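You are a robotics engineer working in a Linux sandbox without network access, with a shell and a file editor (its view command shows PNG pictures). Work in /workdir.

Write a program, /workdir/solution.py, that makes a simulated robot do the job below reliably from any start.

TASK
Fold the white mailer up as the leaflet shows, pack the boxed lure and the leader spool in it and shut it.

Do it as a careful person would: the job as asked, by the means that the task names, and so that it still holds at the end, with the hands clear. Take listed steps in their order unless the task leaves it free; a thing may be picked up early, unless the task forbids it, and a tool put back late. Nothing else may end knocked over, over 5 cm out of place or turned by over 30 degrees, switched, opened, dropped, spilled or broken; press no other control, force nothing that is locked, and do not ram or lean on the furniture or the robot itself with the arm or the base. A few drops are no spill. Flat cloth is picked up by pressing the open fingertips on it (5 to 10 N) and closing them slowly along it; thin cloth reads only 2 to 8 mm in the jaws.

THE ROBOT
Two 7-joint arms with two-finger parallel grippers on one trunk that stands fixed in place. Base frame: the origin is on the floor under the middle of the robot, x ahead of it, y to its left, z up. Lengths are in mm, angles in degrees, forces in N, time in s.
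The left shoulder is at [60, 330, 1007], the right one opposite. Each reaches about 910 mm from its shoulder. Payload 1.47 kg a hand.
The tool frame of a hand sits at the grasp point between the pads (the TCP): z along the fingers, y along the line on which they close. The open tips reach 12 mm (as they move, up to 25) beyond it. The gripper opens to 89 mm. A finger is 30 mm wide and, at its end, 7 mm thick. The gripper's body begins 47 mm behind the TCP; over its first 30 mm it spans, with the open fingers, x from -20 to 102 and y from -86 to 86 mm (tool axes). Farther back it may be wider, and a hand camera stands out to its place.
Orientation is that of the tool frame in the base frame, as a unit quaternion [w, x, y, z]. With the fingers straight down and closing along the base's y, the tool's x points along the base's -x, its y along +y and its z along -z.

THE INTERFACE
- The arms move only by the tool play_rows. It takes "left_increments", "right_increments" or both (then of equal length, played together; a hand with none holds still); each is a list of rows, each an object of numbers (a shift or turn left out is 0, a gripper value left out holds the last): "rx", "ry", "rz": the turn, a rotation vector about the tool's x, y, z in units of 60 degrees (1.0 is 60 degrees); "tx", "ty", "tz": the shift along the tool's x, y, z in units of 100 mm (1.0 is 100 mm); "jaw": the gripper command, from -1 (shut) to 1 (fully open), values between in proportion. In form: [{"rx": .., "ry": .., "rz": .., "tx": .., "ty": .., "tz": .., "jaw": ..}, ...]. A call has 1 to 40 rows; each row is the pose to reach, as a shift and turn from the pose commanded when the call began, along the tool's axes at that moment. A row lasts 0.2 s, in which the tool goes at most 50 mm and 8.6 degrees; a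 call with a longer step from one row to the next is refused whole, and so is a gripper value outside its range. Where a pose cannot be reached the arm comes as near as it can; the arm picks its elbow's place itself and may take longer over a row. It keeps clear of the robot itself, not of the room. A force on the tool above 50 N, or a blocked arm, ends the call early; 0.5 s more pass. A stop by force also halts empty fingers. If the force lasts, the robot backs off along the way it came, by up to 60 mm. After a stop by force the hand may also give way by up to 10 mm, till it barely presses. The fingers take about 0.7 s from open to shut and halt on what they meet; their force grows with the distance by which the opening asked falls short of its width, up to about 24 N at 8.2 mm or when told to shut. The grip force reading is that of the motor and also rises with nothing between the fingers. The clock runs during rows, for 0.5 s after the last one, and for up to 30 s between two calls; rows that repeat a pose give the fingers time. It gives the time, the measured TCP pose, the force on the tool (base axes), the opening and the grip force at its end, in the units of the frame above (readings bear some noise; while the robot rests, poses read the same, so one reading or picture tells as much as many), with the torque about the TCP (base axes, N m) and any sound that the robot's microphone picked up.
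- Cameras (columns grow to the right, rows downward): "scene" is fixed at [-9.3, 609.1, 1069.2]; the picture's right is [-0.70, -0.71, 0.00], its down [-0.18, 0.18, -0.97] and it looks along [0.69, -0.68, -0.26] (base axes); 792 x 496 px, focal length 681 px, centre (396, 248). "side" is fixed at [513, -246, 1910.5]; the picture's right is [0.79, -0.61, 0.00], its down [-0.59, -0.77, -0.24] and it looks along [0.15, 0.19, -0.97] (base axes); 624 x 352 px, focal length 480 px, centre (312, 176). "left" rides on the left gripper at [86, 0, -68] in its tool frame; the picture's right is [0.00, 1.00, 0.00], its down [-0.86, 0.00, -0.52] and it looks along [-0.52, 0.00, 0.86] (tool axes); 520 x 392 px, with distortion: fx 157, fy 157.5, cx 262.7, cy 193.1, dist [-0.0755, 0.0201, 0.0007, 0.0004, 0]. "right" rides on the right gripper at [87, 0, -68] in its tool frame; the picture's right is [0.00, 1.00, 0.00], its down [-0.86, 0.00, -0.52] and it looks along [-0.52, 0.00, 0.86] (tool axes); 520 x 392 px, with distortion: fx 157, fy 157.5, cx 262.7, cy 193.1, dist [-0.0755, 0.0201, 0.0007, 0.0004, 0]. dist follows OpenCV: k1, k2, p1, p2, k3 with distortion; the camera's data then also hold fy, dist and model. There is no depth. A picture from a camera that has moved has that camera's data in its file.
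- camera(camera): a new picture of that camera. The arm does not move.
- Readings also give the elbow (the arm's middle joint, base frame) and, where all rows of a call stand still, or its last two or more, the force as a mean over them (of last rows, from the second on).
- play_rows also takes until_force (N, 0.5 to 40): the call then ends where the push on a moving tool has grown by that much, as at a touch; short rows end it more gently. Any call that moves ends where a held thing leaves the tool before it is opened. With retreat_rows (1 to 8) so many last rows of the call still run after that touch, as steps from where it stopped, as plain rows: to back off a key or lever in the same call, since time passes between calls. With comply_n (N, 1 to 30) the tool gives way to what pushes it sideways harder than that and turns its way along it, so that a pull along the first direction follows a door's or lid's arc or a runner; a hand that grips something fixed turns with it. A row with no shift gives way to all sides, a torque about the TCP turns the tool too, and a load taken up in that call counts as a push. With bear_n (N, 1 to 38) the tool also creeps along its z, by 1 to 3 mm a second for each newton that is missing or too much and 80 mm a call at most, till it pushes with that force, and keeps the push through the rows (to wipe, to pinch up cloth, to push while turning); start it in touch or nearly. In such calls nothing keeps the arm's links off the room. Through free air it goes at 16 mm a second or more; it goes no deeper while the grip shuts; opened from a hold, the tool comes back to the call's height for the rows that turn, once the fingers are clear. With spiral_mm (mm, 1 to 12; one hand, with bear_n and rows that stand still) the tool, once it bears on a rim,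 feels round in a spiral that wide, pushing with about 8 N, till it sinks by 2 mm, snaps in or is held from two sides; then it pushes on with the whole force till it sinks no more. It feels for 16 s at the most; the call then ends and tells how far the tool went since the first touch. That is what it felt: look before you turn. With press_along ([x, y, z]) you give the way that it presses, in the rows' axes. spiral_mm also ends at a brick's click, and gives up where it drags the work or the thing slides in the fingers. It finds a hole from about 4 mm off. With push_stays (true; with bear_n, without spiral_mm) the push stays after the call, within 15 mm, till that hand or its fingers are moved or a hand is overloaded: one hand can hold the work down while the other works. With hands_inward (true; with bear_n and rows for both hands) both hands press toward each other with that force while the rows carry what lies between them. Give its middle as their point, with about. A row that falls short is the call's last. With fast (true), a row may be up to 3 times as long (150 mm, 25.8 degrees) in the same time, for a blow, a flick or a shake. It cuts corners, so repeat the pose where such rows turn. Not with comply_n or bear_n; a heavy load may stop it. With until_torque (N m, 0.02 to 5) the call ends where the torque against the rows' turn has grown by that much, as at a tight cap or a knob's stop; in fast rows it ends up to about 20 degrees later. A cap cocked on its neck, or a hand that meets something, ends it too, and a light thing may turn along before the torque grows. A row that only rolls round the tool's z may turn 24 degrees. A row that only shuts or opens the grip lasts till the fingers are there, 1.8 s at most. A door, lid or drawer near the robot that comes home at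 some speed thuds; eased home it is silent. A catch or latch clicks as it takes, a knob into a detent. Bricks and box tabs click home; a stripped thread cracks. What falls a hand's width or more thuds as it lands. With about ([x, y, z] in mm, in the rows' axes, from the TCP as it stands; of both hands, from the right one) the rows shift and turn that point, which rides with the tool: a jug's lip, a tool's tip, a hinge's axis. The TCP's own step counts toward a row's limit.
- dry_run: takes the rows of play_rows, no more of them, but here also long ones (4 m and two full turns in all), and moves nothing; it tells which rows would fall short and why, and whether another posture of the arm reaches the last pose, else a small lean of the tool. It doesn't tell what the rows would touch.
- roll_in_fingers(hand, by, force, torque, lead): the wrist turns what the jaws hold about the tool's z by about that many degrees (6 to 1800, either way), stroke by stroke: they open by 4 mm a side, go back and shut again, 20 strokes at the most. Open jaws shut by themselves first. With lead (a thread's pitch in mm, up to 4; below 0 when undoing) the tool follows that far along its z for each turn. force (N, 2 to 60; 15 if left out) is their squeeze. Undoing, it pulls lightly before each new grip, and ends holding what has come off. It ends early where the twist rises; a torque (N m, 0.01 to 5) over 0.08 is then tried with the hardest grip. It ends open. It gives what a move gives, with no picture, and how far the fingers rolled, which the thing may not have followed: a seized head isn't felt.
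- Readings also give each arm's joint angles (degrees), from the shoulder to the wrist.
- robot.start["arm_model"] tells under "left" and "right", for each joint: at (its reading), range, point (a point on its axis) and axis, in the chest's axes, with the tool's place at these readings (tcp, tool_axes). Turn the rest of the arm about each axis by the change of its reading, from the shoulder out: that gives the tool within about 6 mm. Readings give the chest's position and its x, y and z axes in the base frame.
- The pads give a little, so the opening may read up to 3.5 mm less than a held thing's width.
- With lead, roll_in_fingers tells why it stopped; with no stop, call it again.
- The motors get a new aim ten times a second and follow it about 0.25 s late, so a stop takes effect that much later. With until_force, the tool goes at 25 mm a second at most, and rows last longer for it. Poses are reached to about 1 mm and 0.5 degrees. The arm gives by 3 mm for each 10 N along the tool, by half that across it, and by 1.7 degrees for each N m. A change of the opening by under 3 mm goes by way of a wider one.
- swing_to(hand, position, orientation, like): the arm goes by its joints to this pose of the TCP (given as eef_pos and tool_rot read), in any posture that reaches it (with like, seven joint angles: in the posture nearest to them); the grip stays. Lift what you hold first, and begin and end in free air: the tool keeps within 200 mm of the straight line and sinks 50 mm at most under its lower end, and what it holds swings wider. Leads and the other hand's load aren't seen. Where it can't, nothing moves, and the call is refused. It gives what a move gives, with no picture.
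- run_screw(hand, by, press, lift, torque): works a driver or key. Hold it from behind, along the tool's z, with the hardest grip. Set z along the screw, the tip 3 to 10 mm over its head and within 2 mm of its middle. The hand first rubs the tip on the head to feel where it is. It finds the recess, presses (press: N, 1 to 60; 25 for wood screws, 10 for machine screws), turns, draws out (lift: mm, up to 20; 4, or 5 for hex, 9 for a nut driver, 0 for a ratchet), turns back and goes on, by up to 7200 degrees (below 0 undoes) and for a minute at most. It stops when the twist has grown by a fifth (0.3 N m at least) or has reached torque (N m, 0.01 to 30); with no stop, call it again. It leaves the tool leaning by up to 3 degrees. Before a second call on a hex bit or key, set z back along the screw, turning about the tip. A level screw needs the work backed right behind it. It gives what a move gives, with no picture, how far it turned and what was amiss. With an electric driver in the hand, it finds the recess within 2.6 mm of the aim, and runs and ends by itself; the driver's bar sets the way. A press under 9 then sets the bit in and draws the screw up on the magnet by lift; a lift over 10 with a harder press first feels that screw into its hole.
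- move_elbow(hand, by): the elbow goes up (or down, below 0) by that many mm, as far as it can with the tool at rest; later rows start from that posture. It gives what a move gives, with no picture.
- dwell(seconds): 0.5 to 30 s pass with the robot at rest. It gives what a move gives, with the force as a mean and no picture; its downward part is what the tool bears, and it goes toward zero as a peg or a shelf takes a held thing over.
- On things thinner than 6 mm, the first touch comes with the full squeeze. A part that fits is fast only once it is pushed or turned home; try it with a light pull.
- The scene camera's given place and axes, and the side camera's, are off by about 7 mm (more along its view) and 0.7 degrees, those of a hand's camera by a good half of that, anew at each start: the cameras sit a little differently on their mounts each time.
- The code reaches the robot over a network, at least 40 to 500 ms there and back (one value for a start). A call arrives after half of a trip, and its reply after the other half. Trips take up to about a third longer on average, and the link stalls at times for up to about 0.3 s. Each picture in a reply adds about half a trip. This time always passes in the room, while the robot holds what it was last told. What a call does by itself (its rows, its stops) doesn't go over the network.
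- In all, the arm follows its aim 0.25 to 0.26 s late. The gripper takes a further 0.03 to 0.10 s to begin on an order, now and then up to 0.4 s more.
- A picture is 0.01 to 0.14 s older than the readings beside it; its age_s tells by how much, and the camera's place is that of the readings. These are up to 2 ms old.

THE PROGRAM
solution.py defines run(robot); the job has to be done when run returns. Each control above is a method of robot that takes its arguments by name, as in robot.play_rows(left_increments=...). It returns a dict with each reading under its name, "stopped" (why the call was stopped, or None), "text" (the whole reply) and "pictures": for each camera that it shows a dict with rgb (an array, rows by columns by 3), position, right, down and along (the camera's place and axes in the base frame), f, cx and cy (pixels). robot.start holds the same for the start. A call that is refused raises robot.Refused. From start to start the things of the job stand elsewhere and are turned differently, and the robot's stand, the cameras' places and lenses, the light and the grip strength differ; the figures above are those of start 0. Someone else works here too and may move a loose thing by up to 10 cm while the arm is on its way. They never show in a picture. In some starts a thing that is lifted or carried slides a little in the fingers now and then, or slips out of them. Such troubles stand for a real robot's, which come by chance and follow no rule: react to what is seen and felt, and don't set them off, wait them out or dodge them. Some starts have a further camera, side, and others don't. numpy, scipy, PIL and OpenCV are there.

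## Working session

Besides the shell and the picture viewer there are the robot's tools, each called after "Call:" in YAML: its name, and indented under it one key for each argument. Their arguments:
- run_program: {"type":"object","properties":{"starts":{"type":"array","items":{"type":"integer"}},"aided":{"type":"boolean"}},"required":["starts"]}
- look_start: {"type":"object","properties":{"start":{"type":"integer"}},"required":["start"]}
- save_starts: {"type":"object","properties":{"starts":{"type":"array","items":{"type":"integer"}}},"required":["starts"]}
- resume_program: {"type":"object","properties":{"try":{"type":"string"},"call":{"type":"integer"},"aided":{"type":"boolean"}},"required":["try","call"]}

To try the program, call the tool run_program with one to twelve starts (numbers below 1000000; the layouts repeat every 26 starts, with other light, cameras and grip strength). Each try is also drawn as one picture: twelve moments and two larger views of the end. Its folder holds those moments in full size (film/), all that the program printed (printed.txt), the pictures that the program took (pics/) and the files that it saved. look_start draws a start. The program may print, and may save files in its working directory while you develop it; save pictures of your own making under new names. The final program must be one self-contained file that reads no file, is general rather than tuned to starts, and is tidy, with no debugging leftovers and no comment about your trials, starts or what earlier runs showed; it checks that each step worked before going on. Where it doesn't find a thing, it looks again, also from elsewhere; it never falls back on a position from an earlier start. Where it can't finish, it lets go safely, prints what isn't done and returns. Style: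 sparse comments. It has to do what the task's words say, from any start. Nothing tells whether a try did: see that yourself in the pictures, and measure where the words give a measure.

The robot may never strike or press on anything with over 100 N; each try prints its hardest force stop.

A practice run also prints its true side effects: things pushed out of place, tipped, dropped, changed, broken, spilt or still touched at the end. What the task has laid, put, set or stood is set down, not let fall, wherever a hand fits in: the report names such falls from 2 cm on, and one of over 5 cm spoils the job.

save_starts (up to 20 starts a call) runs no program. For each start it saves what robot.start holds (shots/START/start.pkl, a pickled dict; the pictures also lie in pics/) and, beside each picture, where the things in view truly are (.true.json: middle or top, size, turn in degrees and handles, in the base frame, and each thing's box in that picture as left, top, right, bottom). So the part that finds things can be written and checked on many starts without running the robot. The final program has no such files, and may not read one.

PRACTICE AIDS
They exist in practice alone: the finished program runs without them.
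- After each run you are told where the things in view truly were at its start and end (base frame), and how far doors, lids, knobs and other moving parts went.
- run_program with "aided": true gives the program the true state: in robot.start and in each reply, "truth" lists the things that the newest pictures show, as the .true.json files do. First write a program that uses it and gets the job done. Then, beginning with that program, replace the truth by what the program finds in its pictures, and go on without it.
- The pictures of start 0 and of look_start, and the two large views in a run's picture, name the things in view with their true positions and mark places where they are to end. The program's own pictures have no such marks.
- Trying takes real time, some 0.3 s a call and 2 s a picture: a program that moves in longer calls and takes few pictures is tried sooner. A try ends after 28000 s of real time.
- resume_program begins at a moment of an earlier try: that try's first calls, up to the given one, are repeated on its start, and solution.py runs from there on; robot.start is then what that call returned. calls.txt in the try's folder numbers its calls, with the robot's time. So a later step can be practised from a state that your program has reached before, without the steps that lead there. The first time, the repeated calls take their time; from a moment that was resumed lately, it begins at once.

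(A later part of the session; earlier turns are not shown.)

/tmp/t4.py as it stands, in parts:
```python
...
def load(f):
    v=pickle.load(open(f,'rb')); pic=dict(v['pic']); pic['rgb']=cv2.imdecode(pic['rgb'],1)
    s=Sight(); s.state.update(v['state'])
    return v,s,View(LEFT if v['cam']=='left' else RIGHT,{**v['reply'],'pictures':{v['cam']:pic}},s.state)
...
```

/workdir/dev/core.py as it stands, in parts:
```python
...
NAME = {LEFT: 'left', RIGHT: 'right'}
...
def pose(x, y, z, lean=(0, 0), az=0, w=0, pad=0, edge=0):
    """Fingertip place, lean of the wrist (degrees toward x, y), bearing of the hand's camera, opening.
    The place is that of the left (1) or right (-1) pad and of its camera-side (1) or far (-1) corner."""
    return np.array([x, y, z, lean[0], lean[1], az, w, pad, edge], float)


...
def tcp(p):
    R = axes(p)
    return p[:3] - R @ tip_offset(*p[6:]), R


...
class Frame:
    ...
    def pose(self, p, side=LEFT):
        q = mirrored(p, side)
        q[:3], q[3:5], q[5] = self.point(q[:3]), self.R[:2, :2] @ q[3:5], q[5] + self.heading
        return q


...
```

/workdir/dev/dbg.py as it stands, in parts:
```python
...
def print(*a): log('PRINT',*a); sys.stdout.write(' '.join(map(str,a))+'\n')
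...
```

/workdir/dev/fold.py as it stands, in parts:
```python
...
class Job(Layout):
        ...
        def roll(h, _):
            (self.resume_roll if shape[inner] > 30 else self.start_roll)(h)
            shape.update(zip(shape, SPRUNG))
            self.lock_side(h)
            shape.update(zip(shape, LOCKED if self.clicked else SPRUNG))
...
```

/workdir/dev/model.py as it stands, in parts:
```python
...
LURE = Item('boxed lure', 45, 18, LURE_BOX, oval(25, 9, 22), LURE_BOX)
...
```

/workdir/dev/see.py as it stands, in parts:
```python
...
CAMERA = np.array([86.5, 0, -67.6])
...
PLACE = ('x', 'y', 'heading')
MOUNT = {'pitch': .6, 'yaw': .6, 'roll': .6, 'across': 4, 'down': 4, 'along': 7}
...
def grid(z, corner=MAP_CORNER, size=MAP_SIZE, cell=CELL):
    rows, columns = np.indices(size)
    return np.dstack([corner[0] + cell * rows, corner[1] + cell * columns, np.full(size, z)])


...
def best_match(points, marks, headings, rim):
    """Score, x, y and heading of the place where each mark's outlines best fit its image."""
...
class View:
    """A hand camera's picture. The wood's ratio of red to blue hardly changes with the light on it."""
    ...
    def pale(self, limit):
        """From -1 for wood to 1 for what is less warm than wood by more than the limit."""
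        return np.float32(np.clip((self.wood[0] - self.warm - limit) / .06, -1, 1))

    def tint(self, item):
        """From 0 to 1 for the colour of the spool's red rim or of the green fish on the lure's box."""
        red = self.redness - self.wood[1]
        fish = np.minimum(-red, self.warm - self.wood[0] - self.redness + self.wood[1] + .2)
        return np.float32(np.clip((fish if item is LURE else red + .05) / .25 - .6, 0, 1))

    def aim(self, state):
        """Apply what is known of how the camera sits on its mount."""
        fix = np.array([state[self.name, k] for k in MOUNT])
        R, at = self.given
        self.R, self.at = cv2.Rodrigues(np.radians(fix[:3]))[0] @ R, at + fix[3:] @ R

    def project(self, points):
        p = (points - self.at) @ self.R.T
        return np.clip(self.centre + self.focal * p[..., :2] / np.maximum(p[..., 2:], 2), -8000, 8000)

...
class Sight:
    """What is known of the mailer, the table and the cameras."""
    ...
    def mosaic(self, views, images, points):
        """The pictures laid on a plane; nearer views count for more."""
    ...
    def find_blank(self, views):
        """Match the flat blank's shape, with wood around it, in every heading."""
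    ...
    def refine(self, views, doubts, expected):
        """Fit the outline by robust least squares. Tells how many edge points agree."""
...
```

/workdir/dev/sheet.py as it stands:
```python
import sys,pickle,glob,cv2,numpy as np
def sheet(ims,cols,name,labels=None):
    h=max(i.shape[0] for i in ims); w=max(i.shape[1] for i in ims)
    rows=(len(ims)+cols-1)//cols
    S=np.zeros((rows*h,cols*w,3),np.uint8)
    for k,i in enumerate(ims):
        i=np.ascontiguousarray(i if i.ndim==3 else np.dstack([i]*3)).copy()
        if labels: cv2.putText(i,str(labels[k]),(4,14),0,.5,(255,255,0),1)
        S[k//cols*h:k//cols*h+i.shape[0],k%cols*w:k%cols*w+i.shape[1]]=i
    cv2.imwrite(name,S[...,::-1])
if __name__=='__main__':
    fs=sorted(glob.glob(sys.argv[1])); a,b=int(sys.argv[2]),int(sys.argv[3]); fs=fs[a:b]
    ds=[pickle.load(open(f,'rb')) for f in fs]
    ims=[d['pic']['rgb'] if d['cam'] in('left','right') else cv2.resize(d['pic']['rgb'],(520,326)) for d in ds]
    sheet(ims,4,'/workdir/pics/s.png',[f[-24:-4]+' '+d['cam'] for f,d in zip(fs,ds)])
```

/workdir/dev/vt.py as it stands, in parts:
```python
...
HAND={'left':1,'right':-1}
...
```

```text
truly, at the end (base frame, mm): white mailer middle [542.0, 9.0, 741.0], turned -91.0 degrees; boxed lure middle [576.0, 7.0, 752.0], turned 89.0 degrees; white mailer inside top [546.0, 9.0, 743.0], turned -91.0 degrees; leader spool middle [519.0, 8.0, 751.0], turned 153.0 degrees; white mailer right wall top middle [541.0, -81.0, 803.0], turned to 81.1 degrees (shut 90.0, open 0.0); white mailer left wall top middle [543.0, 99.0, 803.0], turned to 80.3 degrees (shut 90.0, open 0.0); white mailer right outer wall middle [541.0, -84.0, 772.0], turned to 89.6 degrees (shut 90.0, open 0.0); white mailer right lid wing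 middle [542.0, -68.0, 778.0], turned to 102.9 degrees (shut 90.0, open 0.0); white mailer right inner wall middle [541.0, -77.0, 774.0], turned to 98.2 degrees (shut 90.0, open 0.0); white mailer left outer wall middle [543.0, 103.0, 772.0], turned to 89.6 degrees (shut 90.0, open 0.0); white mailer left inner wall middle [543.0, 95.0, 774.0], turned to 98.9 degrees (shut 90.0, open 0.0); white mailer left lid wing middle [543.0, 86.0, 778.0], turned to 102.9 degrees (shut 90.0, open 0.0); white mailer right front ear middle [508.0, -81.0, 771.0], turned to 89.5 degrees (shut 90.0, open 0.0); white mailer right back ear middle [574.0, -81.0, 770.0], turned to 89.5 degrees (shut 90.0, open 0.0); white mailer left front ear middle [510.0, 99.0, 771.0], turned to 89.5 degrees (shut 90.0, open 0.0); white mailer left back ear middle [575.0, 99.0, 770.0], turned to 89.5 degrees (shut 90.0, open 0.0)
truly, parts that move: white mailer left inner wall turns from 90 (shut) to 0 (open) degrees: 0 at the start, -1.2 to 109.1 on the way, 98.9 at the end; white mailer left wall top turns from 90 (shut) to 0 (open) degrees: 0 at the start, 0 to 92.9 on the way, 80.3 at the end; white mailer left outer wall turns from 90 (shut) to 0 (open) degrees: -0 at the start, -0 to 90.4 on the way, 89.6 at the end; white mailer left front ear turns from 90 (shut) to 0 (open) degrees: -0 at the start, -0 to 147 on the way, 89.5 at the end; white mailer left back ear turns from 90 (shut) to 0 (open) degrees: 0 at the start, -75 to 143.1 on the way, 89.5 at the end; white mailer left lid wing turns from 90 (shut) to 0 (open) degrees: 0 at the start, -0.5 to 172 on the way, 102.9 at the end; white mailer front wall turns from 90 (shut) to 0 (open) degrees: 0 at the start, 0 to 133.8 on the way, 89.1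 at the end; white mailer back wall turns from 90 (shut) to 0 (open) degrees: -0 at the start, -0 to 161.5 on the way, 91.3 at the end
The mailer is folded, packed and shut.

start 324: the program ran to its end; ended at 777 s after 327 calls; force stops 0; side effects: none; picture: runs/070_start324/film.png
truly, at the start (base frame, mm): white mailer middle [570.0, 113.0, 741.0], turned -86.0 degrees; boxed lure middle [769.0, 363.0, 749.0], turned 66.0 degrees; white mailer inside top [574.0, 113.0, 743.0], turned -86.0 degrees; leader spool middle [783.0, -180.0, 748.0], turned 110.0 degrees
truly, at the end (base frame, mm): white mailer middle [546.0, 8.0, 741.0], turned -90.0 degrees; boxed lure middle [578.0, 8.0, 752.0], turned 89.0 degrees; white mailer inside top [550.0, 8.0, 743.0], turned -90.0 degrees; leader spool middle [525.0, 7.0, 751.0], turned 152.0 degrees; white mailer right wall top middle [545.0, -83.0, 803.0], turned to 82.3 degrees (shut 90.0, open 0.0); white mailer left wall top middle [546.0, 98.0, 803.0], turned to 80.8 degrees (shut 90.0, open 0.0); white mailer right outer wall middle [545.0, -86.0, 772.0], turned to 89.6 degrees (shut 90.0, open 0.0); white mailer left outer wall middle [546.0, 101.0, 772.0], turned to 89.6 degrees (shut 90.0, open 0.0); white mailer right lid wing middle [545.0, -70.0, 778.0], turned to 101.8 degrees (shut 90.0, open 0.0); white mailer right inner wall middle [545.0, -79.0, 773.0], turned to 97.0 degrees (shut 90.0, open 0.0); white mailer left inner wall middle [546.0, 94.0, 774.0], turned to 98.4 degrees (shut 90.0, open 0.0); white mailer left lid wing middle [547.0, 85.0, 778.0], turned to 103.0 degrees (shut 90.0, open 0.0); white mailer right front ear middle [512.0, -82.0, 771.0], turned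 to 89.5 degrees (shut 90.0, open 0.0); white mailer left front ear middle [513.0, 98.0, 771.0], turned to 89.5 degrees (shut 90.0, open 0.0); white mailer left back ear middle [579.0, 98.0, 770.0], turned to 89.5 degrees (shut 90.0, open 0.0); white mailer right back ear middle [577.0, -83.0, 770.0], turned to 89.5 degrees (shut 90.0, open 0.0)
truly, parts that move: white mailer left front ear turns from 90 (shut) to 0 (open) degrees: -0 at the start, -0.6 to 146 on the way, 89.5 at the end; white mailer left outer wall turns from 90 (shut) to 0 (open) degrees: -0 at the start, -0 to 90.4 on the way, 89.6 at the end; white mailer left wall top turns from 90 (shut) to 0 (open) degrees: 0 at the start, 0 to 97.6 on the way, 80.8 at the end; white mailer left inner wall turns from 90 (shut) to 0 (open) degrees: 0 at the start, -0.6 to 109.5 on the way, 98.4 at the end; white mailer front wall turns from 90 (shut) to 0 (open) degrees: 0 at the start, 0 to 132.7 on the way, 89.1 at the end; white mailer left back ear turns from 90 (shut) to 0 (open) degrees: 0 at the start, -75.4 to 143.2 on the way, 89.5 at the end; white mailer back wall turns from 90 (shut) to 0 (open) degrees: -0 at the start, -0 to 161.6 on the way, 91.3 at the end; white mailer right front ear turns from 90 (shut) to 0 (open) degrees: -0 at the start, -1.1 to 149.1 on the way, 89.5 at the end
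The mailer is folded, packed and shut.

start 325: the program ran to its end; ended at 748 s after 333 calls; force stops 0; side effects: none; picture: runs/070_start325/film.png
truly, at the start (base frame, mm): white mailer middle [567.0, 23.0, 741.0], turned -93.0 degrees; boxed lure middle [791.0, 298.0, 749.0], turned -120.0 degrees; white mailer inside top [571.0, 23.0, 743.0], turned -93.0 degrees; leader spool middle [745.0, -188.0, 748.0], turned -41.0 degrees
truly, at the end (base frame, mm): white mailer middle [543.0, 10.0, 741.0], turned -90.0 degrees; boxed lure middle [576.0, 10.0, 752.0], turned -90.0 degrees; white mailer inside top [547.0, 10.0, 743.0], turned -90.0 degrees; leader spool middle [521.0, 8.0, 751.0], turned -1.0 degrees; white mailer right wall top middle [543.0, -81.0, 803.0], turned to 83.0 degrees (shut 90.0, open 0.0); white mailer left wall top middle [543.0, 100.0, 803.0], turned to 79.8 degrees (shut 90.0, open 0.0); white mailer right outer wall middle [543.0, -84.0, 772.0], turned to 89.6 degrees (shut 90.0, open 0.0); white mailer left outer wall middle [543.0, 103.0, 772.0], turned to 89.6 degrees (shut 90.0, open 0.0); white mailer right lid wing middle [543.0, -68.0, 778.0], turned to 101.8 degrees (shut 90.0, open 0.0); white mailer right inner wall middle [543.0, -77.0, 773.0], turned to 96.3 degrees (shut 90.0, open 0.0); white mailer left lid wing middle [544.0, 87.0, 778.0], turned to 101.6 degrees (shut 90.0, open 0.0); white mailer left inner wall middle [543.0, 96.0, 774.0], turned to 99.4 degrees (shut 90.0, open 0.0); white mailer right front ear middle [510.0, -80.0, 771.0], turned to 89.5 degrees (shut 90.0, open 0.0); white mailer left front ear middle [510.0, 100.0, 771.0], turned to 89.5 degrees (shut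 90.0, open 0.0); white mailer right back ear middle [575.0, -81.0, 770.0], turned to 89.5 degrees (shut 90.0, open 0.0); white mailer left back ear middle [576.0, 100.0, 770.0], turned to 89.5 degrees (shut 90.0, open 0.0)
truly, parts that move: white mailer left inner wall turns from 90 (shut) to 0 (open) degrees: 0 at the start, -0.2 to 109.5 on the way, 99.4 at the end; white mailer left front ear turns from 90 (shut) to 0 (open) degrees: -0 at the start, -0 to 147.5 on the way, 89.5 at the end; white mailer left wall top turns from 90 (shut) to 0 (open) degrees: 0 at the start, 0 to 92.3 on the way, 79.8 at the end; white mailer left outer wall turns from 90 (shut) to 0 (open) degrees: -0 at the start, -0 to 90.4 on the way, 89.6 at the end; white mailer left back ear turns from 90 (shut) to 0 (open) degrees: 0 at the start, -75.3 to 143.7 on the way, 89.5 at the end; white mailer front wall turns from 90 (shut) to 0 (open) degrees: 0 at the start, 0 to 133 on the way, 89.1 at the end; white mailer back wall turns from 90 (shut) to 0 (open) degrees: -0 at the start, -0 to 161.5 on the way, 91.3 at the end; white mailer left lid wing turns from 90 (shut) to 0 (open) degrees: 0 at the start, -0.1 to 172 on the way, 101.6 at the end
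The mailer is folded, packed and shut.

start 326: the program ran to its end; ended at 787 s after 331 calls; force stops 0; side effects: none; picture: runs/070_start326/film.png
truly, at the start (base frame, mm): white mailer middle [561.0, -161.0, 741.0], turned -77.0 degrees; boxed lure middle [814.0, 281.0, 749.0], turned -65.0 degrees; white mailer inside top [565.0, -160.0, 743.0], turned -77.0 degrees; leader spool middle [720.0, -341.0, 748.0], turned -109.0 degrees; white mailer left inner wall middle [519.0, 25.0, 741.0], turned to 0.0 degrees (shut 90.0, open 0.0); white mailer left wall top middle [526.0, -7.0, 741.0], turned to 0.0 degrees (shut 90.0, open 0.0); white mailer left outer wall middle [534.0, -40.0, 741.0], turned to -0.0 degrees (shut 90.0, open 0.0); white mailer left front ear middle [450.0, -67.0, 741.0], turned to -0.0 degrees (shut 90.0, open 0.0); white mailer right front ear middle [501.0, -294.0, 741.0], turned to -0.0 degrees (shut 90.0, open 0.0); white mailer front wall middle [474.0, -181.0, 741.0], turned to 0.0 degrees (shut 90.0, open 0.0); white mailer left back ear middle [622.0, -29.0, 741.0], turned to 0.0 degrees (shut 90.0, open 0.0); white mailer right outer wall middle [588.0, -282.0, 741.0], turned to -0.0 degrees (shut 90.0, open 0.0); white mailer right wall top middle [596.0, -315.0, 741.0], turned to 0.0 degrees (shut 90.0, open 0.0); white mailer right inner wall middle [603.0, -348.0, 741.0], turned to 0.0 degrees (shut 90.0, open 0.0); white mailer left lid wing middle [712.0, -20.0, 741.0], turned to 0.0 degrees (shut 90.0, open 0.0); white mailer right back ear middle [673.0, -255.0, 741.0], turned to 0.0 degrees (shut 90.0, open 0.0)
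truly, at the end (base frame, mm): white mailer middle [545.0, 9.0, 741.0], turned -90.0 degrees; boxed lure middle [577.0, 8.0, 752.0], turned -91.0 degrees; white mailer inside top [549.0, 9.0, 743.0], turned -90.0 degrees; leader spool middle [521.0, 8.0, 751.0], turned -69.0 degrees; white mailer right wall top middle [545.0, -81.0, 803.0], turned to 81.0 degrees (shut 90.0, open 0.0); white mailer left wall top middle [545.0, 99.0, 803.0], turned to 80.3 degrees (shut 90.0, open 0.0); white mailer right outer wall middle [545.0, -84.0, 772.0], turned to 89.6 degrees (shut 90.0, open 0.0); white mailer left outer wall middle [545.0, 103.0, 772.0], turned to 89.7 degrees (shut 90.0, open 0.0); white mailer right lid wing middle [545.0, -68.0, 778.0], turned to 101.8 degrees (shut 90.0, open 0.0); white mailer right inner wall middle [545.0, -77.0, 774.0], turned to 98.2 degrees (shut 90.0, open 0.0); white mailer left lid wing middle [545.0, 87.0, 778.0], turned to 102.0 degrees (shut 90.0, open 0.0); white mailer left inner wall middle [545.0, 96.0, 774.0], turned to 99.0 degrees (shut 90.0, open 0.0); white mailer right front ear middle [512.0, -81.0, 771.0], turned to 89.5 degrees (shut 90.0, open 0.0); white mailer right back ear middle [577.0, -81.0, 770.0], turned to 89.5 degrees (shut 90.0, open 0.0); white mailer left front ear middle [512.0, 99.0, 771.0], turned to 89.5 degrees (shut 90.0, open 0.0); white mailer left back ear middle [577.0, 99.0, 770.0], turned to 89.5 degrees (shut 90.0, open 0.0)
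truly, parts that move: white mailer left inner wall turns from 90 (shut) to 0 (open) degrees: 0 at the start, -0.3 to 105.5 on the way, 99 at the end; white mailer left wall top turns from 90 (shut) to 0 (open) degrees: 0 at the start, 0 to 93.4 on the way, 80.3 at the end; white mailer left outer wall turns from 90 (shut) to 0 (open) degrees: -0 at the start, -0 to 90.4 on the way, 89.7 at the end; white mailer left front ear turns from 90 (shut) to 0 (open) degrees: -0 at the start, -0.2 to 146.5 on the way, 89.5 at the end; white mailer right front ear turns from 90 (shut) to 0 (open) degrees: -0 at the start, -0.3 to 150.4 on the way, 89.5 at the end; white mailer front wall turns from 90 (shut) to 0 (open) degrees: 0 at the start, 0 to 133.5 on the way, 89.1 at the end; white mailer left back ear turns from 90 (shut) to 0 (open) degrees: 0 at the start, -75.5 to 143.9 on the way, 89.5 at the end; white mailer right outer wall turns from 90 (shut) to 0 (open) degrees: -0 at the start, -0 to 90.4 on the way, 89.6 at the end
The mailer is folded, packed and shut.

start 327: the program ran to its end; ended at 849 s after 329 calls; force stops 0; side effects: none; picture: runs/070_start327/film.png
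truly, at the start (base frame, mm): white mailer middle [608.0, 117.0, 741.0], turned -75.0 degrees; boxed lure middle [673.0, 495.0, 749.0], turned -123.0 degrees; white mailer inside top [611.0, 118.0, 743.0], turned -75.0 degrees; leader spool middle [739.0, -189.0, 748.0], turned 8.0 degrees; white mailer left front ear middle [492.0, 206.0, 741.0], turned to -0.0 degrees (shut 90.0, open 0.0); white mailer left inner wall middle [558.0, 301.0, 741.0], turned to 0.0 degrees (shut 90.0, open 0.0); white mailer left wall top middle [566.0, 269.0, 741.0], turned to 0.0 degrees (shut 90.0, open 0.0); white mailer left outer wall middle [575.0, 237.0, 741.0], turned to -0.0 degrees (shut 90.0, open 0.0); white mailer front wall middle [522.0, 94.0, 741.0], turned to 0.0 degrees (shut 90.0, open 0.0); white mailer left back ear middle [662.0, 252.0, 741.0], turned to 0.0 degrees (shut 90.0, open 0.0); white mailer back wall middle [694.0, 140.0, 741.0], turned to -0.0 degrees (shut 90.0, open 0.0); white mailer left lid wing middle [752.0, 265.0, 741.0], turned to 0.0 degrees (shut 90.0, open 0.0); white mailer right front ear middle [553.0, -18.0, 741.0], turned to -0.0 degrees (shut 90.0, open 0.0)
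truly, at the end (base frame, mm): white mailer middle [545.0, 8.0, 741.0], turned -90.0 degrees; boxed lure middle [576.0, 9.0, 752.0], turned -91.0 degrees; white mailer inside top [549.0, 8.0, 743.0], turned -90.0 degrees; leader spool middle [522.0, 8.0, 751.0], turned 46.0 degrees; white mailer left wall top middle [546.0, 98.0, 803.0], turned to 80.4 degrees (shut 90.0, open 0.0); white mailer right wall top middle [544.0, -82.0, 803.0], turned to 81.6 degrees (shut 90.0, open 0.0); white mailer left outer wall middle [546.0, 102.0, 772.0], turned to 89.6 degrees (shut 90.0, open 0.0); white mailer left lid wing middle [546.0, 86.0, 778.0], turned to 101.9 degrees (shut 90.0, open 0.0); white mailer left inner wall middle [546.0, 95.0, 774.0], turned to 98.8 degrees (shut 90.0, open 0.0); white mailer right outer wall middle [544.0, -85.0, 772.0], turned to 89.6 degrees (shut 90.0, open 0.0); white mailer right lid wing middle [545.0, -69.0, 778.0], turned to 102.0 degrees (shut 90.0, open 0.0); white mailer right inner wall middle [544.0, -78.0, 773.0], turned to 97.7 degrees (shut 90.0, open 0.0); white mailer left front ear middle [512.0, 99.0, 771.0], turned to 89.5 degrees (shut 90.0, open 0.0); white mailer left back ear middle [578.0, 98.0, 770.0], turned to 89.5 degrees (shut 90.0, open 0.0); white mailer right front ear middle [511.0, -82.0, 771.0], turned to 89.5 degrees (shut 90.0, open 0.0); white mailer right back ear middle [576.0, -82.0, 770.0], turned to 89.5 degrees (shut 90.0, open 0.0)
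truly, parts that move: white mailer left front ear turns from 90 (shut) to 0 (open) degrees: -0 at the start, -1.4 to 149.3 on the way, 89.5 at the end; white mailer left inner wall turns from 90 (shut) to 0 (open) degrees: 0 at the start, 0 to 106 on the way, 98.8 at the end; white mailer left wall top turns from 90 (shut) to 0 (open) degrees: 0 at the start, 0 to 92.2 on the way, 80.4 at the end; white mailer left outer wall turns from 90 (shut) to 0 (open) degrees: -0 at the start, -0 to 90.4 on the way, 89.6 at the end; white mailer front wall turns from 90 (shut) to 0 (open) degrees: 0 at the start, 0 to 132.9 on the way, 89.1 at the end; white mailer left back ear turns from 90 (shut) to 0 (open) degrees: 0 at the start, -74.9 to 143 on the way, 89.5 at the end; white mailer back wall turns from 90 (shut) to 0 (open) degrees: -0 at the start, -0 to 161.4 on the way, 91.3 at the end; white mailer left lid wing turns from 90 (shut) to 0 (open) degrees: 0 at the start, -0.2 to 172 on the way, 101.9 at the end
The mailer is folded, packed and shut.

start 328: the program ran to its end; ended at 762 s after 330 calls; force stops 0; side effects: none; picture: runs/070_start328/film.png
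truly, at the start (base frame, mm): white mailer middle [580.0, -58.0, 741.0], turned -114.0 degrees; boxed lure middle [816.0, 292.0, 749.0], turned -82.0 degrees; white mailer inside top [584.0, -60.0, 743.0], turned -114.0 degrees; leader spool middle [720.0, -406.0, 748.0], turned 177.0 degrees
truly, at the end (base frame, mm): white mailer middle [545.0, 9.0, 741.0], turned -90.0 degrees; boxed lure middle [577.0, 11.0, 752.0], turned -91.0 degrees; white mailer inside top [549.0, 9.0, 743.0], turned -90.0 degrees; leader spool middle [523.0, 8.0, 751.0], turned -143.0 degrees; white mailer left wall top middle [545.0, 99.0, 803.0], turned to 80.6 degrees (shut 90.0, open 0.0); white mailer right wall top middle [544.0, -81.0, 803.0], turned to 82.3 degrees (shut 90.0, open 0.0); white mailer left outer wall middle [545.0, 103.0, 772.0], turned to 89.6 degrees (shut 90.0, open 0.0); white mailer right outer wall middle [544.0, -84.0, 772.0], turned to 89.6 degrees (shut 90.0, open 0.0); white mailer left lid wing middle [545.0, 87.0, 778.0], turned to 101.6 degrees (shut 90.0, open 0.0); white mailer left inner wall middle [545.0, 96.0, 774.0], turned to 98.6 degrees (shut 90.0, open 0.0); white mailer right lid wing middle [545.0, -68.0, 778.0], turned to 101.8 degrees (shut 90.0, open 0.0); white mailer right inner wall middle [544.0, -77.0, 773.0], turned to 96.9 degrees (shut 90.0, open 0.0); white mailer left front ear middle [512.0, 100.0, 771.0], turned to 89.5 degrees (shut 90.0, open 0.0); white mailer right front ear middle [511.0, -81.0, 771.0], turned to 89.5 degrees (shut 90.0, open 0.0); white mailer left back ear middle [577.0, 99.0, 770.0], turned to 89.5 degrees (shut 90.0, open 0.0); white mailer right back ear middle [576.0, -81.0, 770.0], turned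 to 89.5 degrees (shut 90.0, open 0.0)
truly, parts that move: white mailer left front ear turns from 90 (shut) to 0 (open) degrees: -0 at the start, -0 to 151.9 on the way, 89.5 at the end; white mailer left inner wall turns from 90 (shut) to 0 (open) degrees: 0 at the start, -0.9 to 109.8 on the way, 98.6 at the end; white mailer left wall top turns from 90 (shut) to 0 (open) degrees: 0 at the start, 0 to 97 on the way, 80.6 at the end; white mailer left outer wall turns from 90 (shut) to 0 (open) degrees: -0 at the start, -0 to 90.4 on the way, 89.6 at the end; white mailer front wall turns from 90 (shut) to 0 (open) degrees: 0 at the start, 0 to 132.7 on the way, 89.1 at the end; white mailer left back ear turns from 90 (shut) to 0 (open) degrees: 0 at the start, -74.2 to 145.6 on the way, 89.5 at the end; white mailer right inner wall turns from 90 (shut) to 0 (open) degrees: 0 at the start, -5.2 to 99.4 on the way, 96.9 at the end; white mailer right wall top turns from 90 (shut) to 0 (open) degrees: 0 at the start, -20.1 to 96.1 on the way, 82.3 at the end
The mailer is folded, packed and shut.

start 329: the program ran to its end; ended at 731 s after 317 calls; force stops 0; side effects: none; picture: runs/070_start329/film.png
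truly, at the start (base frame, mm): white mailer middle [583.0, -17.0, 741.0], turned -93.0 degrees; boxed lure middle [781.0, 210.0, 749.0], turned -99.0 degrees; white mailer inside top [587.0, -17.0, 743.0], turned -93.0 degrees; leader spool middle [683.0, -345.0, 748.0], turned 49.0 degrees; white mailer left front ear middle [502.0, 104.0, 741.0], turned to -0.0 degrees (shut 90.0, open 0.0); white mailer left inner wall middle [594.0, 174.0, 741.0], turned to 0.0 degrees (shut 90.0, open 0.0); white mailer left wall top middle [593.0, 140.0, 741.0], turned to 0.0 degrees (shut 90.0, open 0.0); white mailer left outer wall middle [591.0, 107.0, 741.0], turned to -0.0 degrees (shut 90.0, open 0.0); white mailer left back ear middle [678.0, 94.0, 741.0], turned to 0.0 degrees (shut 90.0, open 0.0); white mailer front wall middle [494.0, -12.0, 741.0], turned to 0.0 degrees (shut 90.0, open 0.0); white mailer back wall middle [673.0, -22.0, 741.0], turned to -0.0 degrees (shut 90.0, open 0.0); white mailer left lid wing middle [768.0, 77.0, 741.0], turned to 0.0 degrees (shut 90.0, open 0.0); white mailer right front ear middle [489.0, -128.0, 741.0], turned to -0.0 degrees (shut 90.0, open 0.0); white mailer lid middle [761.0, -27.0, 741.0], turned to -0.0 degrees (shut 90.0, open 0.0); white mailer right outer wall middle [576.0, -141.0, 741.0], turned to -0.0 degrees (shut 90.0, open 0.0)
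truly, at the end (base frame, mm): white mailer middle [543.0, 8.0, 741.0], turned -90.0 degrees; boxed lure middle [575.0, 8.0, 752.0], turned -91.0 degrees; white mailer inside top [547.0, 8.0, 743.0], turned -90.0 degrees; leader spool middle [520.0, 7.0, 751.0], turned 89.0 degrees; white mailer right wall top middle [543.0, -82.0, 803.0], turned to 81.1 degrees (shut 90.0, open 0.0); white mailer left wall top middle [543.0, 98.0, 803.0], turned to 80.0 degrees (shut 90.0, open 0.0); white mailer right outer wall middle [543.0, -85.0, 772.0], turned to 89.6 degrees (shut 90.0, open 0.0); white mailer right lid wing middle [543.0, -69.0, 778.0], turned to 101.7 degrees (shut 90.0, open 0.0); white mailer left outer wall middle [543.0, 102.0, 772.0], turned to 89.6 degrees (shut 90.0, open 0.0); white mailer right inner wall middle [543.0, -78.0, 774.0], turned to 98.1 degrees (shut 90.0, open 0.0); white mailer left lid wing middle [543.0, 86.0, 778.0], turned to 101.7 degrees (shut 90.0, open 0.0); white mailer left inner wall middle [543.0, 95.0, 774.0], turned to 99.2 degrees (shut 90.0, open 0.0); white mailer right front ear middle [509.0, -82.0, 771.0], turned to 89.5 degrees (shut 90.0, open 0.0); white mailer right back ear middle [575.0, -82.0, 770.0], turned to 89.5 degrees (shut 90.0, open 0.0); white mailer left front ear middle [510.0, 98.0, 771.0], turned to 89.5 degrees (shut 90.0, open 0.0); white mailer left back ear middle [575.0, 98.0, 770.0], turned to 89.5 degrees (shut 90.0, open 0.0)
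truly, parts that move: white mailer left front ear turns from 90 (shut) to 0 (open) degrees: -0 at the start, -0.1 to 148.4 on the way, 89.5 at the end; white mailer left inner wall turns from 90 (shut) to 0 (open) degrees: 0 at the start, -0.8 to 109.7 on the way, 99.2 at the end; white mailer left wall top turns from 90 (shut) to 0 (open) degrees: 0 at the start, 0 to 93.1 on the way, 80 at the end; white mailer left outer wall turns from 90 (shut) to 0 (open) degrees: -0 at the start, -0 to 90.4 on the way, 89.6 at the end; white mailer left back ear turns from 90 (shut) to 0 (open) degrees: 0 at the start, -74.8 to 144.5 on the way, 89.5 at the end; white mailer front wall turns from 90 (shut) to 0 (open) degrees: 0 at the start, 0 to 133.3 on the way, 89.1 at the end; white mailer back wall turns from 90 (shut) to 0 (open) degrees: -0 at the start, -0 to 161.4 on the way, 91.3 at the end; white mailer left lid wing turns from 90 (shut) to 0 (open) degrees: 0 at the start, 0 to 172 on the way, 101.7 at the end
The mailer is folded, packed and shut.

start 330: the program ran to its end; ended at 892 s after 335 calls; force stops 0; side effects: none; picture: runs/070_start330/film.png
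truly, at the start (base frame, mm): white mailer middle [569.0, -6.0, 741.0], turned -81.0 degrees; boxed lure middle [698.0, 280.0, 749.0], turned -63.0 degrees; white mailer inside top [573.0, -5.0, 743.0], turned -81.0 degrees; leader spool middle [745.0, -362.0, 748.0], turned -129.0 degrees
truly, at the end (base frame, mm): white mailer middle [543.0, 10.0, 741.0], turned -90.0 degrees; boxed lure middle [576.0, 10.0, 752.0], turned -91.0 degrees; white mailer inside top [547.0, 10.0, 743.0], turned -90.0 degrees; leader spool middle [519.0, 9.0, 751.0], turned -89.0 degrees; white mailer left wall top middle [543.0, 100.0, 803.0], turned to 80.5 degrees (shut 90.0, open 0.0); white mailer right wall top middle [543.0, -80.0, 803.0], turned to 81.0 degrees (shut 90.0, open 0.0); white mailer left outer wall middle [543.0, 103.0, 772.0], turned to 89.6 degrees (shut 90.0, open 0.0); white mailer right outer wall middle [543.0, -84.0, 772.0], turned to 89.6 degrees (shut 90.0, open 0.0); white mailer left lid wing middle [543.0, 87.0, 778.0], turned to 102.0 degrees (shut 90.0, open 0.0); white mailer left inner wall middle [543.0, 96.0, 774.0], turned to 98.7 degrees (shut 90.0, open 0.0); white mailer right lid wing middle [543.0, -67.0, 778.0], turned to 102.0 degrees (shut 90.0, open 0.0); white mailer right inner wall middle [543.0, -77.0, 774.0], turned to 98.3 degrees (shut 90.0, open 0.0); white mailer left front ear middle [510.0, 100.0, 771.0], turned to 89.5 degrees (shut 90.0, open 0.0); white mailer left back ear middle [575.0, 100.0, 770.0], turned to 89.5 degrees (shut 90.0, open 0.0); white mailer right front ear middle [510.0, -80.0, 771.0], turned to 89.5 degrees (shut 90.0, open 0.0); white mailer right back ear middle [575.0, -80.0, 770.0], turned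 to 89.5 degrees (shut 90.0, open 0.0)
truly, parts that move: white mailer left inner wall turns from 90 (shut) to 0 (open) degrees: 0 at the start, 0 to 107.8 on the way, 98.7 at the end; white mailer left wall top turns from 90 (shut) to 0 (open) degrees: 0 at the start, 0 to 97.5 on the way, 80.5 at the end; white mailer left outer wall turns from 90 (shut) to 0 (open) degrees: -0 at the start, -0 to 90.4 on the way, 89.6 at the end; white mailer left front ear turns from 90 (shut) to 0 (open) degrees: -0 at the start, -0 to 148.1 on the way, 89.5 at the end; white mailer left back ear turns from 90 (shut) to 0 (open) degrees: 0 at the start, -74.7 to 144 on the way, 89.5 at the end; white mailer left lid wing turns from 90 (shut) to 0 (open) degrees: 0 at the start, 0 to 172 on the way, 102 at the end; white mailer front wall turns from 90 (shut) to 0 (open) degrees: 0 at the start, 0 to 132 on the way, 89.1 at the end; white mailer back wall turns from 90 (shut) to 0 (open) degrees: -0 at the start, -0 to 161.4 on the way, 91.3 at the end
The mailer is folded, packed and shut.

start 331: the program ran to its end; ended at 819 s after 340 calls; force stops 0; side effects: none; picture: runs/070_start331/film.png
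truly, at the start (base frame, mm): white mailer middle [569.0, 102.0, 741.0], turned -112.0 degrees; boxed lure middle [834.0, 271.0, 749.0], turned -78.0 degrees; white mailer inside top [573.0, 100.0, 743.0], turned -112.0 degrees; leader spool middle [747.0, -217.0, 748.0], turned 36.0 degrees; white mailer left front ear middle [531.0, 242.0, 741.0], turned to -0.0 degrees (shut 90.0, open 0.0); white mailer front wall middle [487.0, 135.0, 741.0], turned to 0.0 degrees (shut 90.0, open 0.0); white mailer left outer wall middle [616.0, 216.0, 741.0], turned to -0.0 degrees (shut 90.0, open 0.0); white mailer right front ear middle [444.0, 27.0, 741.0], turned to -0.0 degrees (shut 90.0, open 0.0); white mailer left wall top middle [629.0, 248.0, 741.0], turned to 0.0 degrees (shut 90.0, open 0.0); white mailer left inner wall middle [641.0, 279.0, 741.0], turned to 0.0 degrees (shut 90.0, open 0.0)
truly, at the end (base frame, mm): white mailer middle [544.0, 8.0, 741.0], turned -90.0 degrees; boxed lure middle [576.0, 8.0, 752.0], turned -90.0 degrees; white mailer inside top [548.0, 8.0, 743.0], turned -90.0 degrees; leader spool middle [522.0, 8.0, 751.0], turned 78.0 degrees; white mailer right wall top middle [544.0, -82.0, 803.0], turned to 81.4 degrees (shut 90.0, open 0.0); white mailer left wall top middle [545.0, 98.0, 803.0], turned to 80.3 degrees (shut 90.0, open 0.0); white mailer right outer wall middle [544.0, -85.0, 772.0], turned to 89.6 degrees (shut 90.0, open 0.0); white mailer right lid wing middle [544.0, -69.0, 778.0], turned to 103.0 degrees (shut 90.0, open 0.0); white mailer right inner wall middle [544.0, -78.0, 774.0], turned to 97.9 degrees (shut 90.0, open 0.0); white mailer left outer wall middle [545.0, 102.0, 772.0], turned to 89.6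 degrees (shut 90.0, open 0.0); white mailer left lid wing middle [545.0, 85.0, 778.0], turned to 101.8 degrees (shut 90.0, open 0.0); white mailer left inner wall middle [545.0, 94.0, 774.0], turned to 99.0 degrees (shut 90.0, open 0.0); white mailer right front ear middle [511.0, -82.0, 771.0], turned to 89.5 degrees (shut 90.0, open 0.0); white mailer right back ear middle [576.0, -82.0, 770.0], turned to 89.5 degrees (shut 90.0, open 0.0); white mailer left front ear middle [512.0, 98.0, 771.0], turned to 89.5 degrees (shut 90.0, open 0.0); white mailer left back ear middle [577.0, 98.0, 770.0], turned to 89.5 degrees (shut 90.0, open 0.0)
truly, parts that move: white mailer left front ear turns from 90 (shut) to 0 (open) degrees: -0 at the start, -1.1 to 148.1 on the way, 89.5 at the end; white mailer front wall turns from 90 (shut) to 0 (open) degrees: 0 at the start, 0 to 131.5 on the way, 89.1 at the end; white mailer left outer wall turns from 90 (shut) to 0 (open) degrees: -0 at the start, -0 to 90.4 on the way, 89.6 at the end; white mailer right front ear turns from 90 (shut) to 0 (open) degrees: -0 at the start, -0.1 to 150.1 on the way, 89.5 at the end; white mailer left wall top turns from 90 (shut) to 0 (open) degrees: 0 at the start, 0 to 92.6 on the way, 80.3 at the end; white mailer left inner wall turns from 90 (shut) to 0 (open) degrees: 0 at the start, -1.3 to 109.4 on the way, 99 at the end; white mailer left back ear turns from 90 (shut) to 0 (open) degrees: 0 at the start, -75.5 to 142.8 on the way, 89.5 at the end; white mailer back wall turns from 90 (shut) to 0 (open) degrees: -0 at the start, -0 to 161.6 on the way, 91.3 at the end
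The mailer is folded, packed and shut.
```

```bash
cd /workdir; d=runs/070_start322; ls $d/pics/*.png | sed 's/.*\///' | tr '\n' ' '; echo; sed -n '1,40p' $d/calls.txt | awk '{printf "%s:%s ",$1,substr($4,1,4)}'; echo; sed -n '225,290p' $d/calls.txt | awk '{printf "%s:%s ",$1,substr($4,1,4)}'; echo; cat $(ls $d/pics/*.json | tail -1) | tr -d ' \n' | cut -c1-600; python - <<'E'
import glob,cv2,json,numpy as np,sys
sys.path.insert(0,'dev'); from sheet import sheet
fs=sorted(glob.glob('runs/070_start322/pics/*.png'))[-12:]
ims=[cv2.resize(cv2.imread(f)[...,::-1],None,fx=.7,fy=.7) for f in fs]
sheet(ims,4,'/tmp/e.png',[f[-14:-4]+str(np.int32(json.load(open(f[:-3]+'json'))['position'])) for f in fs])
E
```

```text
000_left.png 000_right.png 000_scene.png 000_side.png 005_left.png 006_right.png 009_left.png 010_right.png 019_left.png 028_left.png 031_right.png 040_right.png 043_left.png 044_right.png 052_left.png 053_right.png 062_left.png 063_right.png 065_left.png 066_right.png 069_left.png 070_right.png 072_left.png 073_right.png 085_left.png 099_left.png 108_left.png 118_left.png 127_left.png 131_right.png 136_right.png 142_right.png 152_right.png 166_right.png 195_right.png 198_left.png 204_left.png 214_left.png 227_left.png 255_left.png 262_left.png 266_right.png 273_left.png 275_left.png 276_right.png 278_left.png 279_right.png 281_right.png 286_left.png 287_right.png 289_right.png 295_left.png 296_right.png 298_right.png 303_left.png 304_right.png 306_right.png 312_left.png 313_right.png 315_right.png 320_left.png 321_right.png 323_right.png 329_left.png 330_right.png 
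1:swin 2:swin 3:play 4:came 5:came 6:play 7:came 8:came 9:play 10:play 11:play 12:play 13:play 14:play 15:came 16:play 17:play 18:play 19:play 20:play 21:play 22:came 23:play 24:came 25:play 26:play 27:play 28:play 29:play 30:play 31:came 32:play 33:came 34:came 35:play 36:play 37:play 38:play 39:play 40:came 
225:play 226:play 227:play 228:play 229:came 230:play 231:came 232:came 233:play 234:came 235:came 236:play 237:came 238:play 239:play 240:swin 241:play 242:came 243:came 244:play 245:came 246:play 247:play 248:swin 249:play 250:came 251:came 252:play 253:came 254:play 255:play 256:swin 257:play 258:came 259:came 260:play 261:came 262:play 263:play 264:swin 265:play 266:came 267:came 268:play 269:came 270:play 271:play 272:swin 273:play 274:came 275:came 276:play 277:came 278:play 279:play 280:swin 281:play 282:came 283:came 284:play 285:swin 286:play 287:swin 
{"position":[500.5,-317.7,1080.2],"right":[-1.0,-0.0015,-0.0024],"down":[-0.0026,0.8565,0.5161],"along":[0.0013,0.5161,-0.8565],"f":157.0,"cx":262.7,"cy":193.1,"fy":157.5,"dist":[-0.0755,0.0201,0.0007,0.0004,0],"model":"radial","age_s":0.047}
```

View /tmp/e.png

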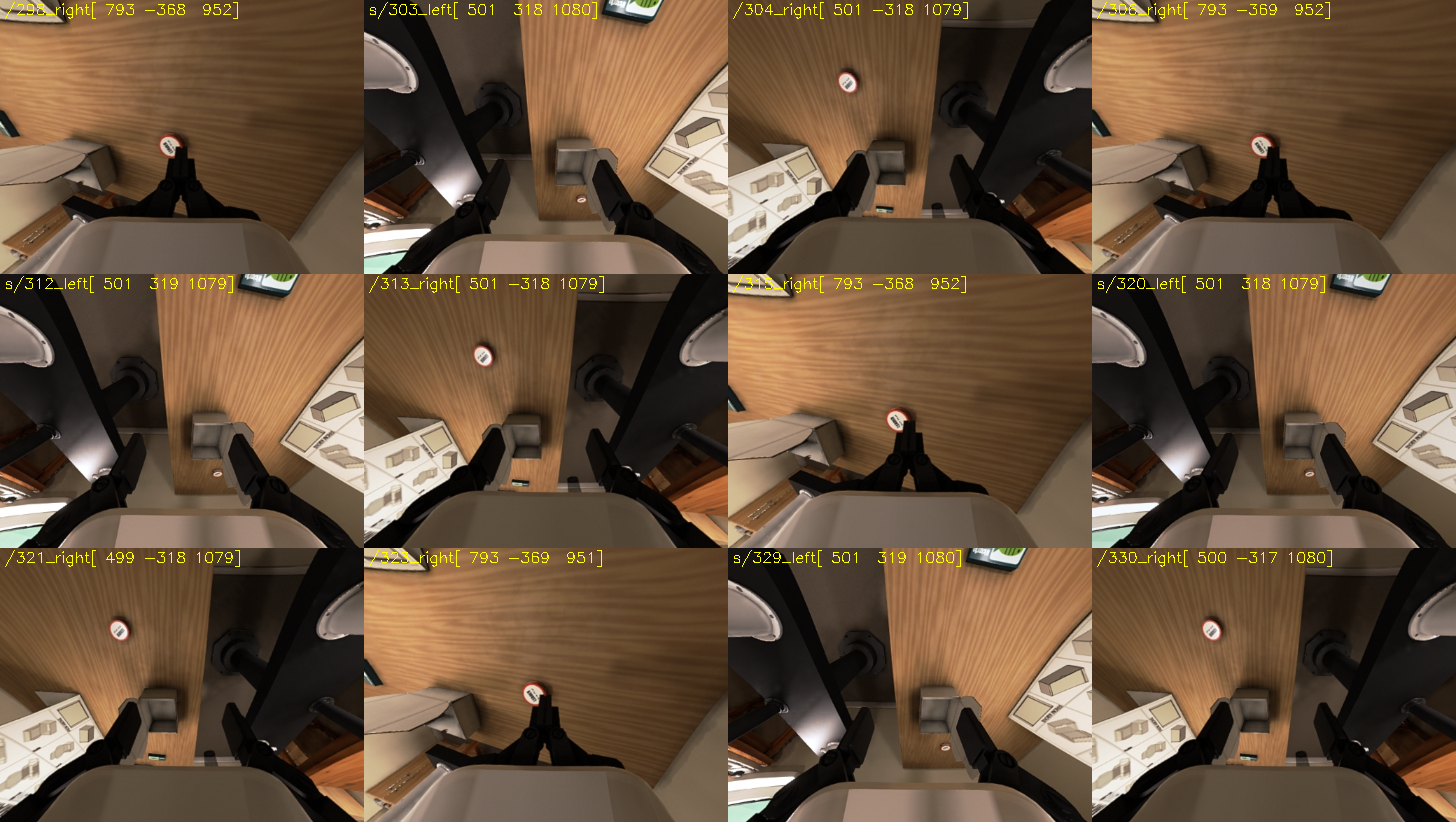

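```bash
cd /workdir/dev; cat > pv.py <<'E'
from vt import *
import json
CT=np.array([[0,1,0],[-.856,0,-.517],[-.517,0,.856]])
def tool(f):
    j=json.load(open(f[:-3]+'json')); R=np.array([j['right'],j['down'],j['along']]).T@CT; R=Rot.from_matrix(R)
    return j,np.array(j['position'])-R.as_matrix()@CAMERA,np.roll(R.as_quat(),1)
def pview(f,S,w=89):
    n=f[:-4].split('_')[-1]; o='left' if n=='right' else 'right'; j,p,q=tool(f); j['rgb']=cv2.imread(f)[...,::-1]
    po,Ro=tcp(Frame(0,0,740,0).pose(pose(500,230,260,az=90,w=89),HAND[o]))
    return View(HAND[n],{'pictures':{n:j},n+'_eef_pos':p,n+'_tool_rot':q,n+'_gripper_width':w,o+'_eef_pos':po,o+'_tool_rot':np.roll(Rot.from_matrix(Ro).as_quat(),1),o+'_gripper_width':89},S.state)
def scores(S,v,item):
    v.aim(S.state); tint=v.tint(item); z=S.state['z']+item.height; out=[]
    mark, body = (tint, item.mark), (np.maximum(v.pale(.3), tint if item is LURE else 0), item.body)
    for cues in ([mark,body],[body],[(tint,item.underside)]):
        points,hs=grid(z),range(0,360,10)
        for _ in range(2):
            marks=[(S.mosaic([v],[im],points),[o]) for im,o in cues]
            sc,x,y,hd=best_match(points,marks,hs if item is LURE else [0],12); points,hs=grid(z,(x-90,y-90),(181,181),1),hd+np.arange(-10,11)
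        out.append((round(sc,2),int(x),int(y),int(hd)))
    return out
E
cat > /tmp/e.py <<'E'
import sys; sys.path.insert(0,'/workdir/dev')
from pv import *
S=Sight(); D='/workdir/runs/070_start322/pics/'; ims=[]
for n,w in (('028_left',0),('273_left',75),('275_left',89),('276_right',89),('278_left',89),('279_right',89),('286_left',89),('287_right',89)):
    v=pview(D+n+'.png',S,w); print(n,np.int32(v.at),scores(S,v,LURE))
    if n in('028_left','273_left','275_left','278_left'): ims.append(cv2.resize(np.uint8(v.rgb),None,fx=.7,fy=.7))
sheet(ims,4,'/tmp/e.png')
E
python /tmp/e.py
```

```text
028_left [722 509 984] [(0.76, 681, 471, 340), (0.91, 682, 471, 340), (0.14, 675, 481, 314)]
273_left [547 103 992] [(0.0, 210, -890, 360), (0.67, 416, 78, 270), (0.0, 210, -890, 360)]
275_left [ 586  298 1044] [(0.0, 210, -890, 360), (0.52, 416, 221, 271), (0.0, 210, -890, 360)]
276_right [ 588 -280 1044] [(0.0, 210, -890, 360), (0.55, 579, 35, 180), (0.0, 210, -890, 360)]
278_left [ 501  319 1079] [(0.0, 210, -890, 360), (0.58, 738, 22, 321), (0.0, 210, -890, 360)]
279_right [ 500 -317 1079] [(0.0, 673, 395, 330), (0.69, 749, 326, 248), (0.0, 666, 400, 314)]
286_left [ 501  319 1079] [(0.0, 210, -890, 360), (0.58, 738, 22, 321), (0.0, 210, -890, 360)]
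287_right [ 500 -318 1079] [(0.0, 210, -890, 360), (0.72, 750, 326, 248), (0.0, 210, -890, 360)]
```

View /tmp/e.png

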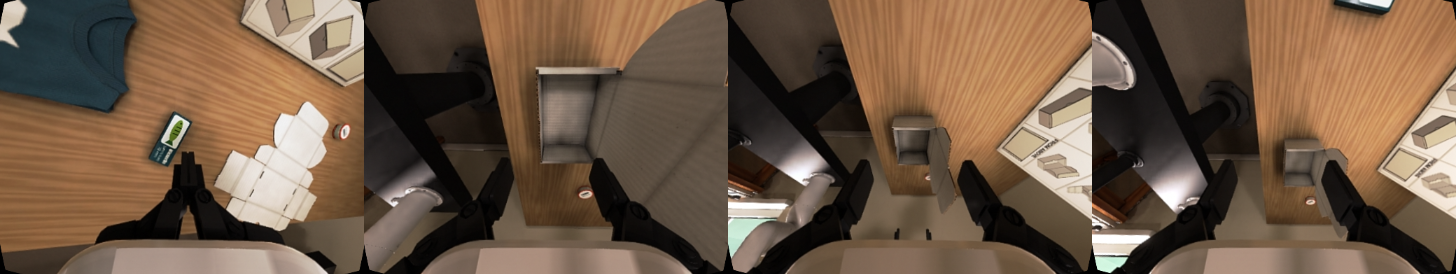

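```bash
cd /workdir/dev; cat > /tmp/e.py <<'E'
import sys; sys.path.insert(0,'/workdir/dev')
from pv import *
D='/workdir/runs/070_start322/pics/'
S=Sight(); S.state['z']=740
V=[pview(D+n+'.png',S) for n in('062_left','063_right','065_left','066_right','069_left','070_right','072_left','073_right')][2:]
print(S.find_blank(V[:2])); m={(n,k):d for n in NAME.values() for k,d in MOUNT.items()}
print(S.refine(V,{'x':20,'y':20,'heading':6,**m},{k:S.state[k] for k in PLACE}),np.array([S.state[k] for k in (*PLACE,*m)]))
for n in ('278_left','279_right','286_left','287_right','303_left','304_right'):
    v=pview(D+n+'.png',S); print(n,scores(S,v,LURE))
v=pview(D+'278_left.png',S); im=np.uint8(v.rgb*(.5+.5*v.clear[...,None])); u=np.int32(v.project(np.array([780,-330,758.]))); cv2.circle(im,tuple(u),5,(255,0,0),1)
body=S.mosaic([v],[np.maximum(v.pale(.3),v.tint(LURE))],grid(758))
sheet([cv2.resize(im[170:370,230:430],None,fx=2,fy=2),cv2.resize(np.uint8(body.clip(0,1)*255),None,fx=2,fy=2)],2,'/tmp/e.png')
E
python /tmp/e.py
```

```text
True
829 [502.9   4.7   0.8  -0.2   0.4   0.3  -2.   -1.2   2.2   0.4  -0.    0.5   2.6   2.   -2.1]
278_left [(0.0, 210, -890, 360), (0.74, 760, -339, 291), (0.0, 210, -890, 360)]
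279_right [(0.0, 673, 413, 340), (0.8, 670, 418, 181), (0.0, 667, 424, 314)]
286_left [(0.0, 658, 421, 168), (0.74, 762, -343, 291), (0.0, 559, 452, 314)]
287_right [(0.0, 210, -890, 360), (0.82, 670, 419, 181), (0.0, 210, -890, 360)]
303_left [(0.0, 210, -890, 360), (0.75, 762, -343, 293), (0.0, 210, -890, 360)]
304_right [(0.0, 672, 411, 340), (0.78, 669, 417, 360), (0.0, 657, 402, 184)]
```

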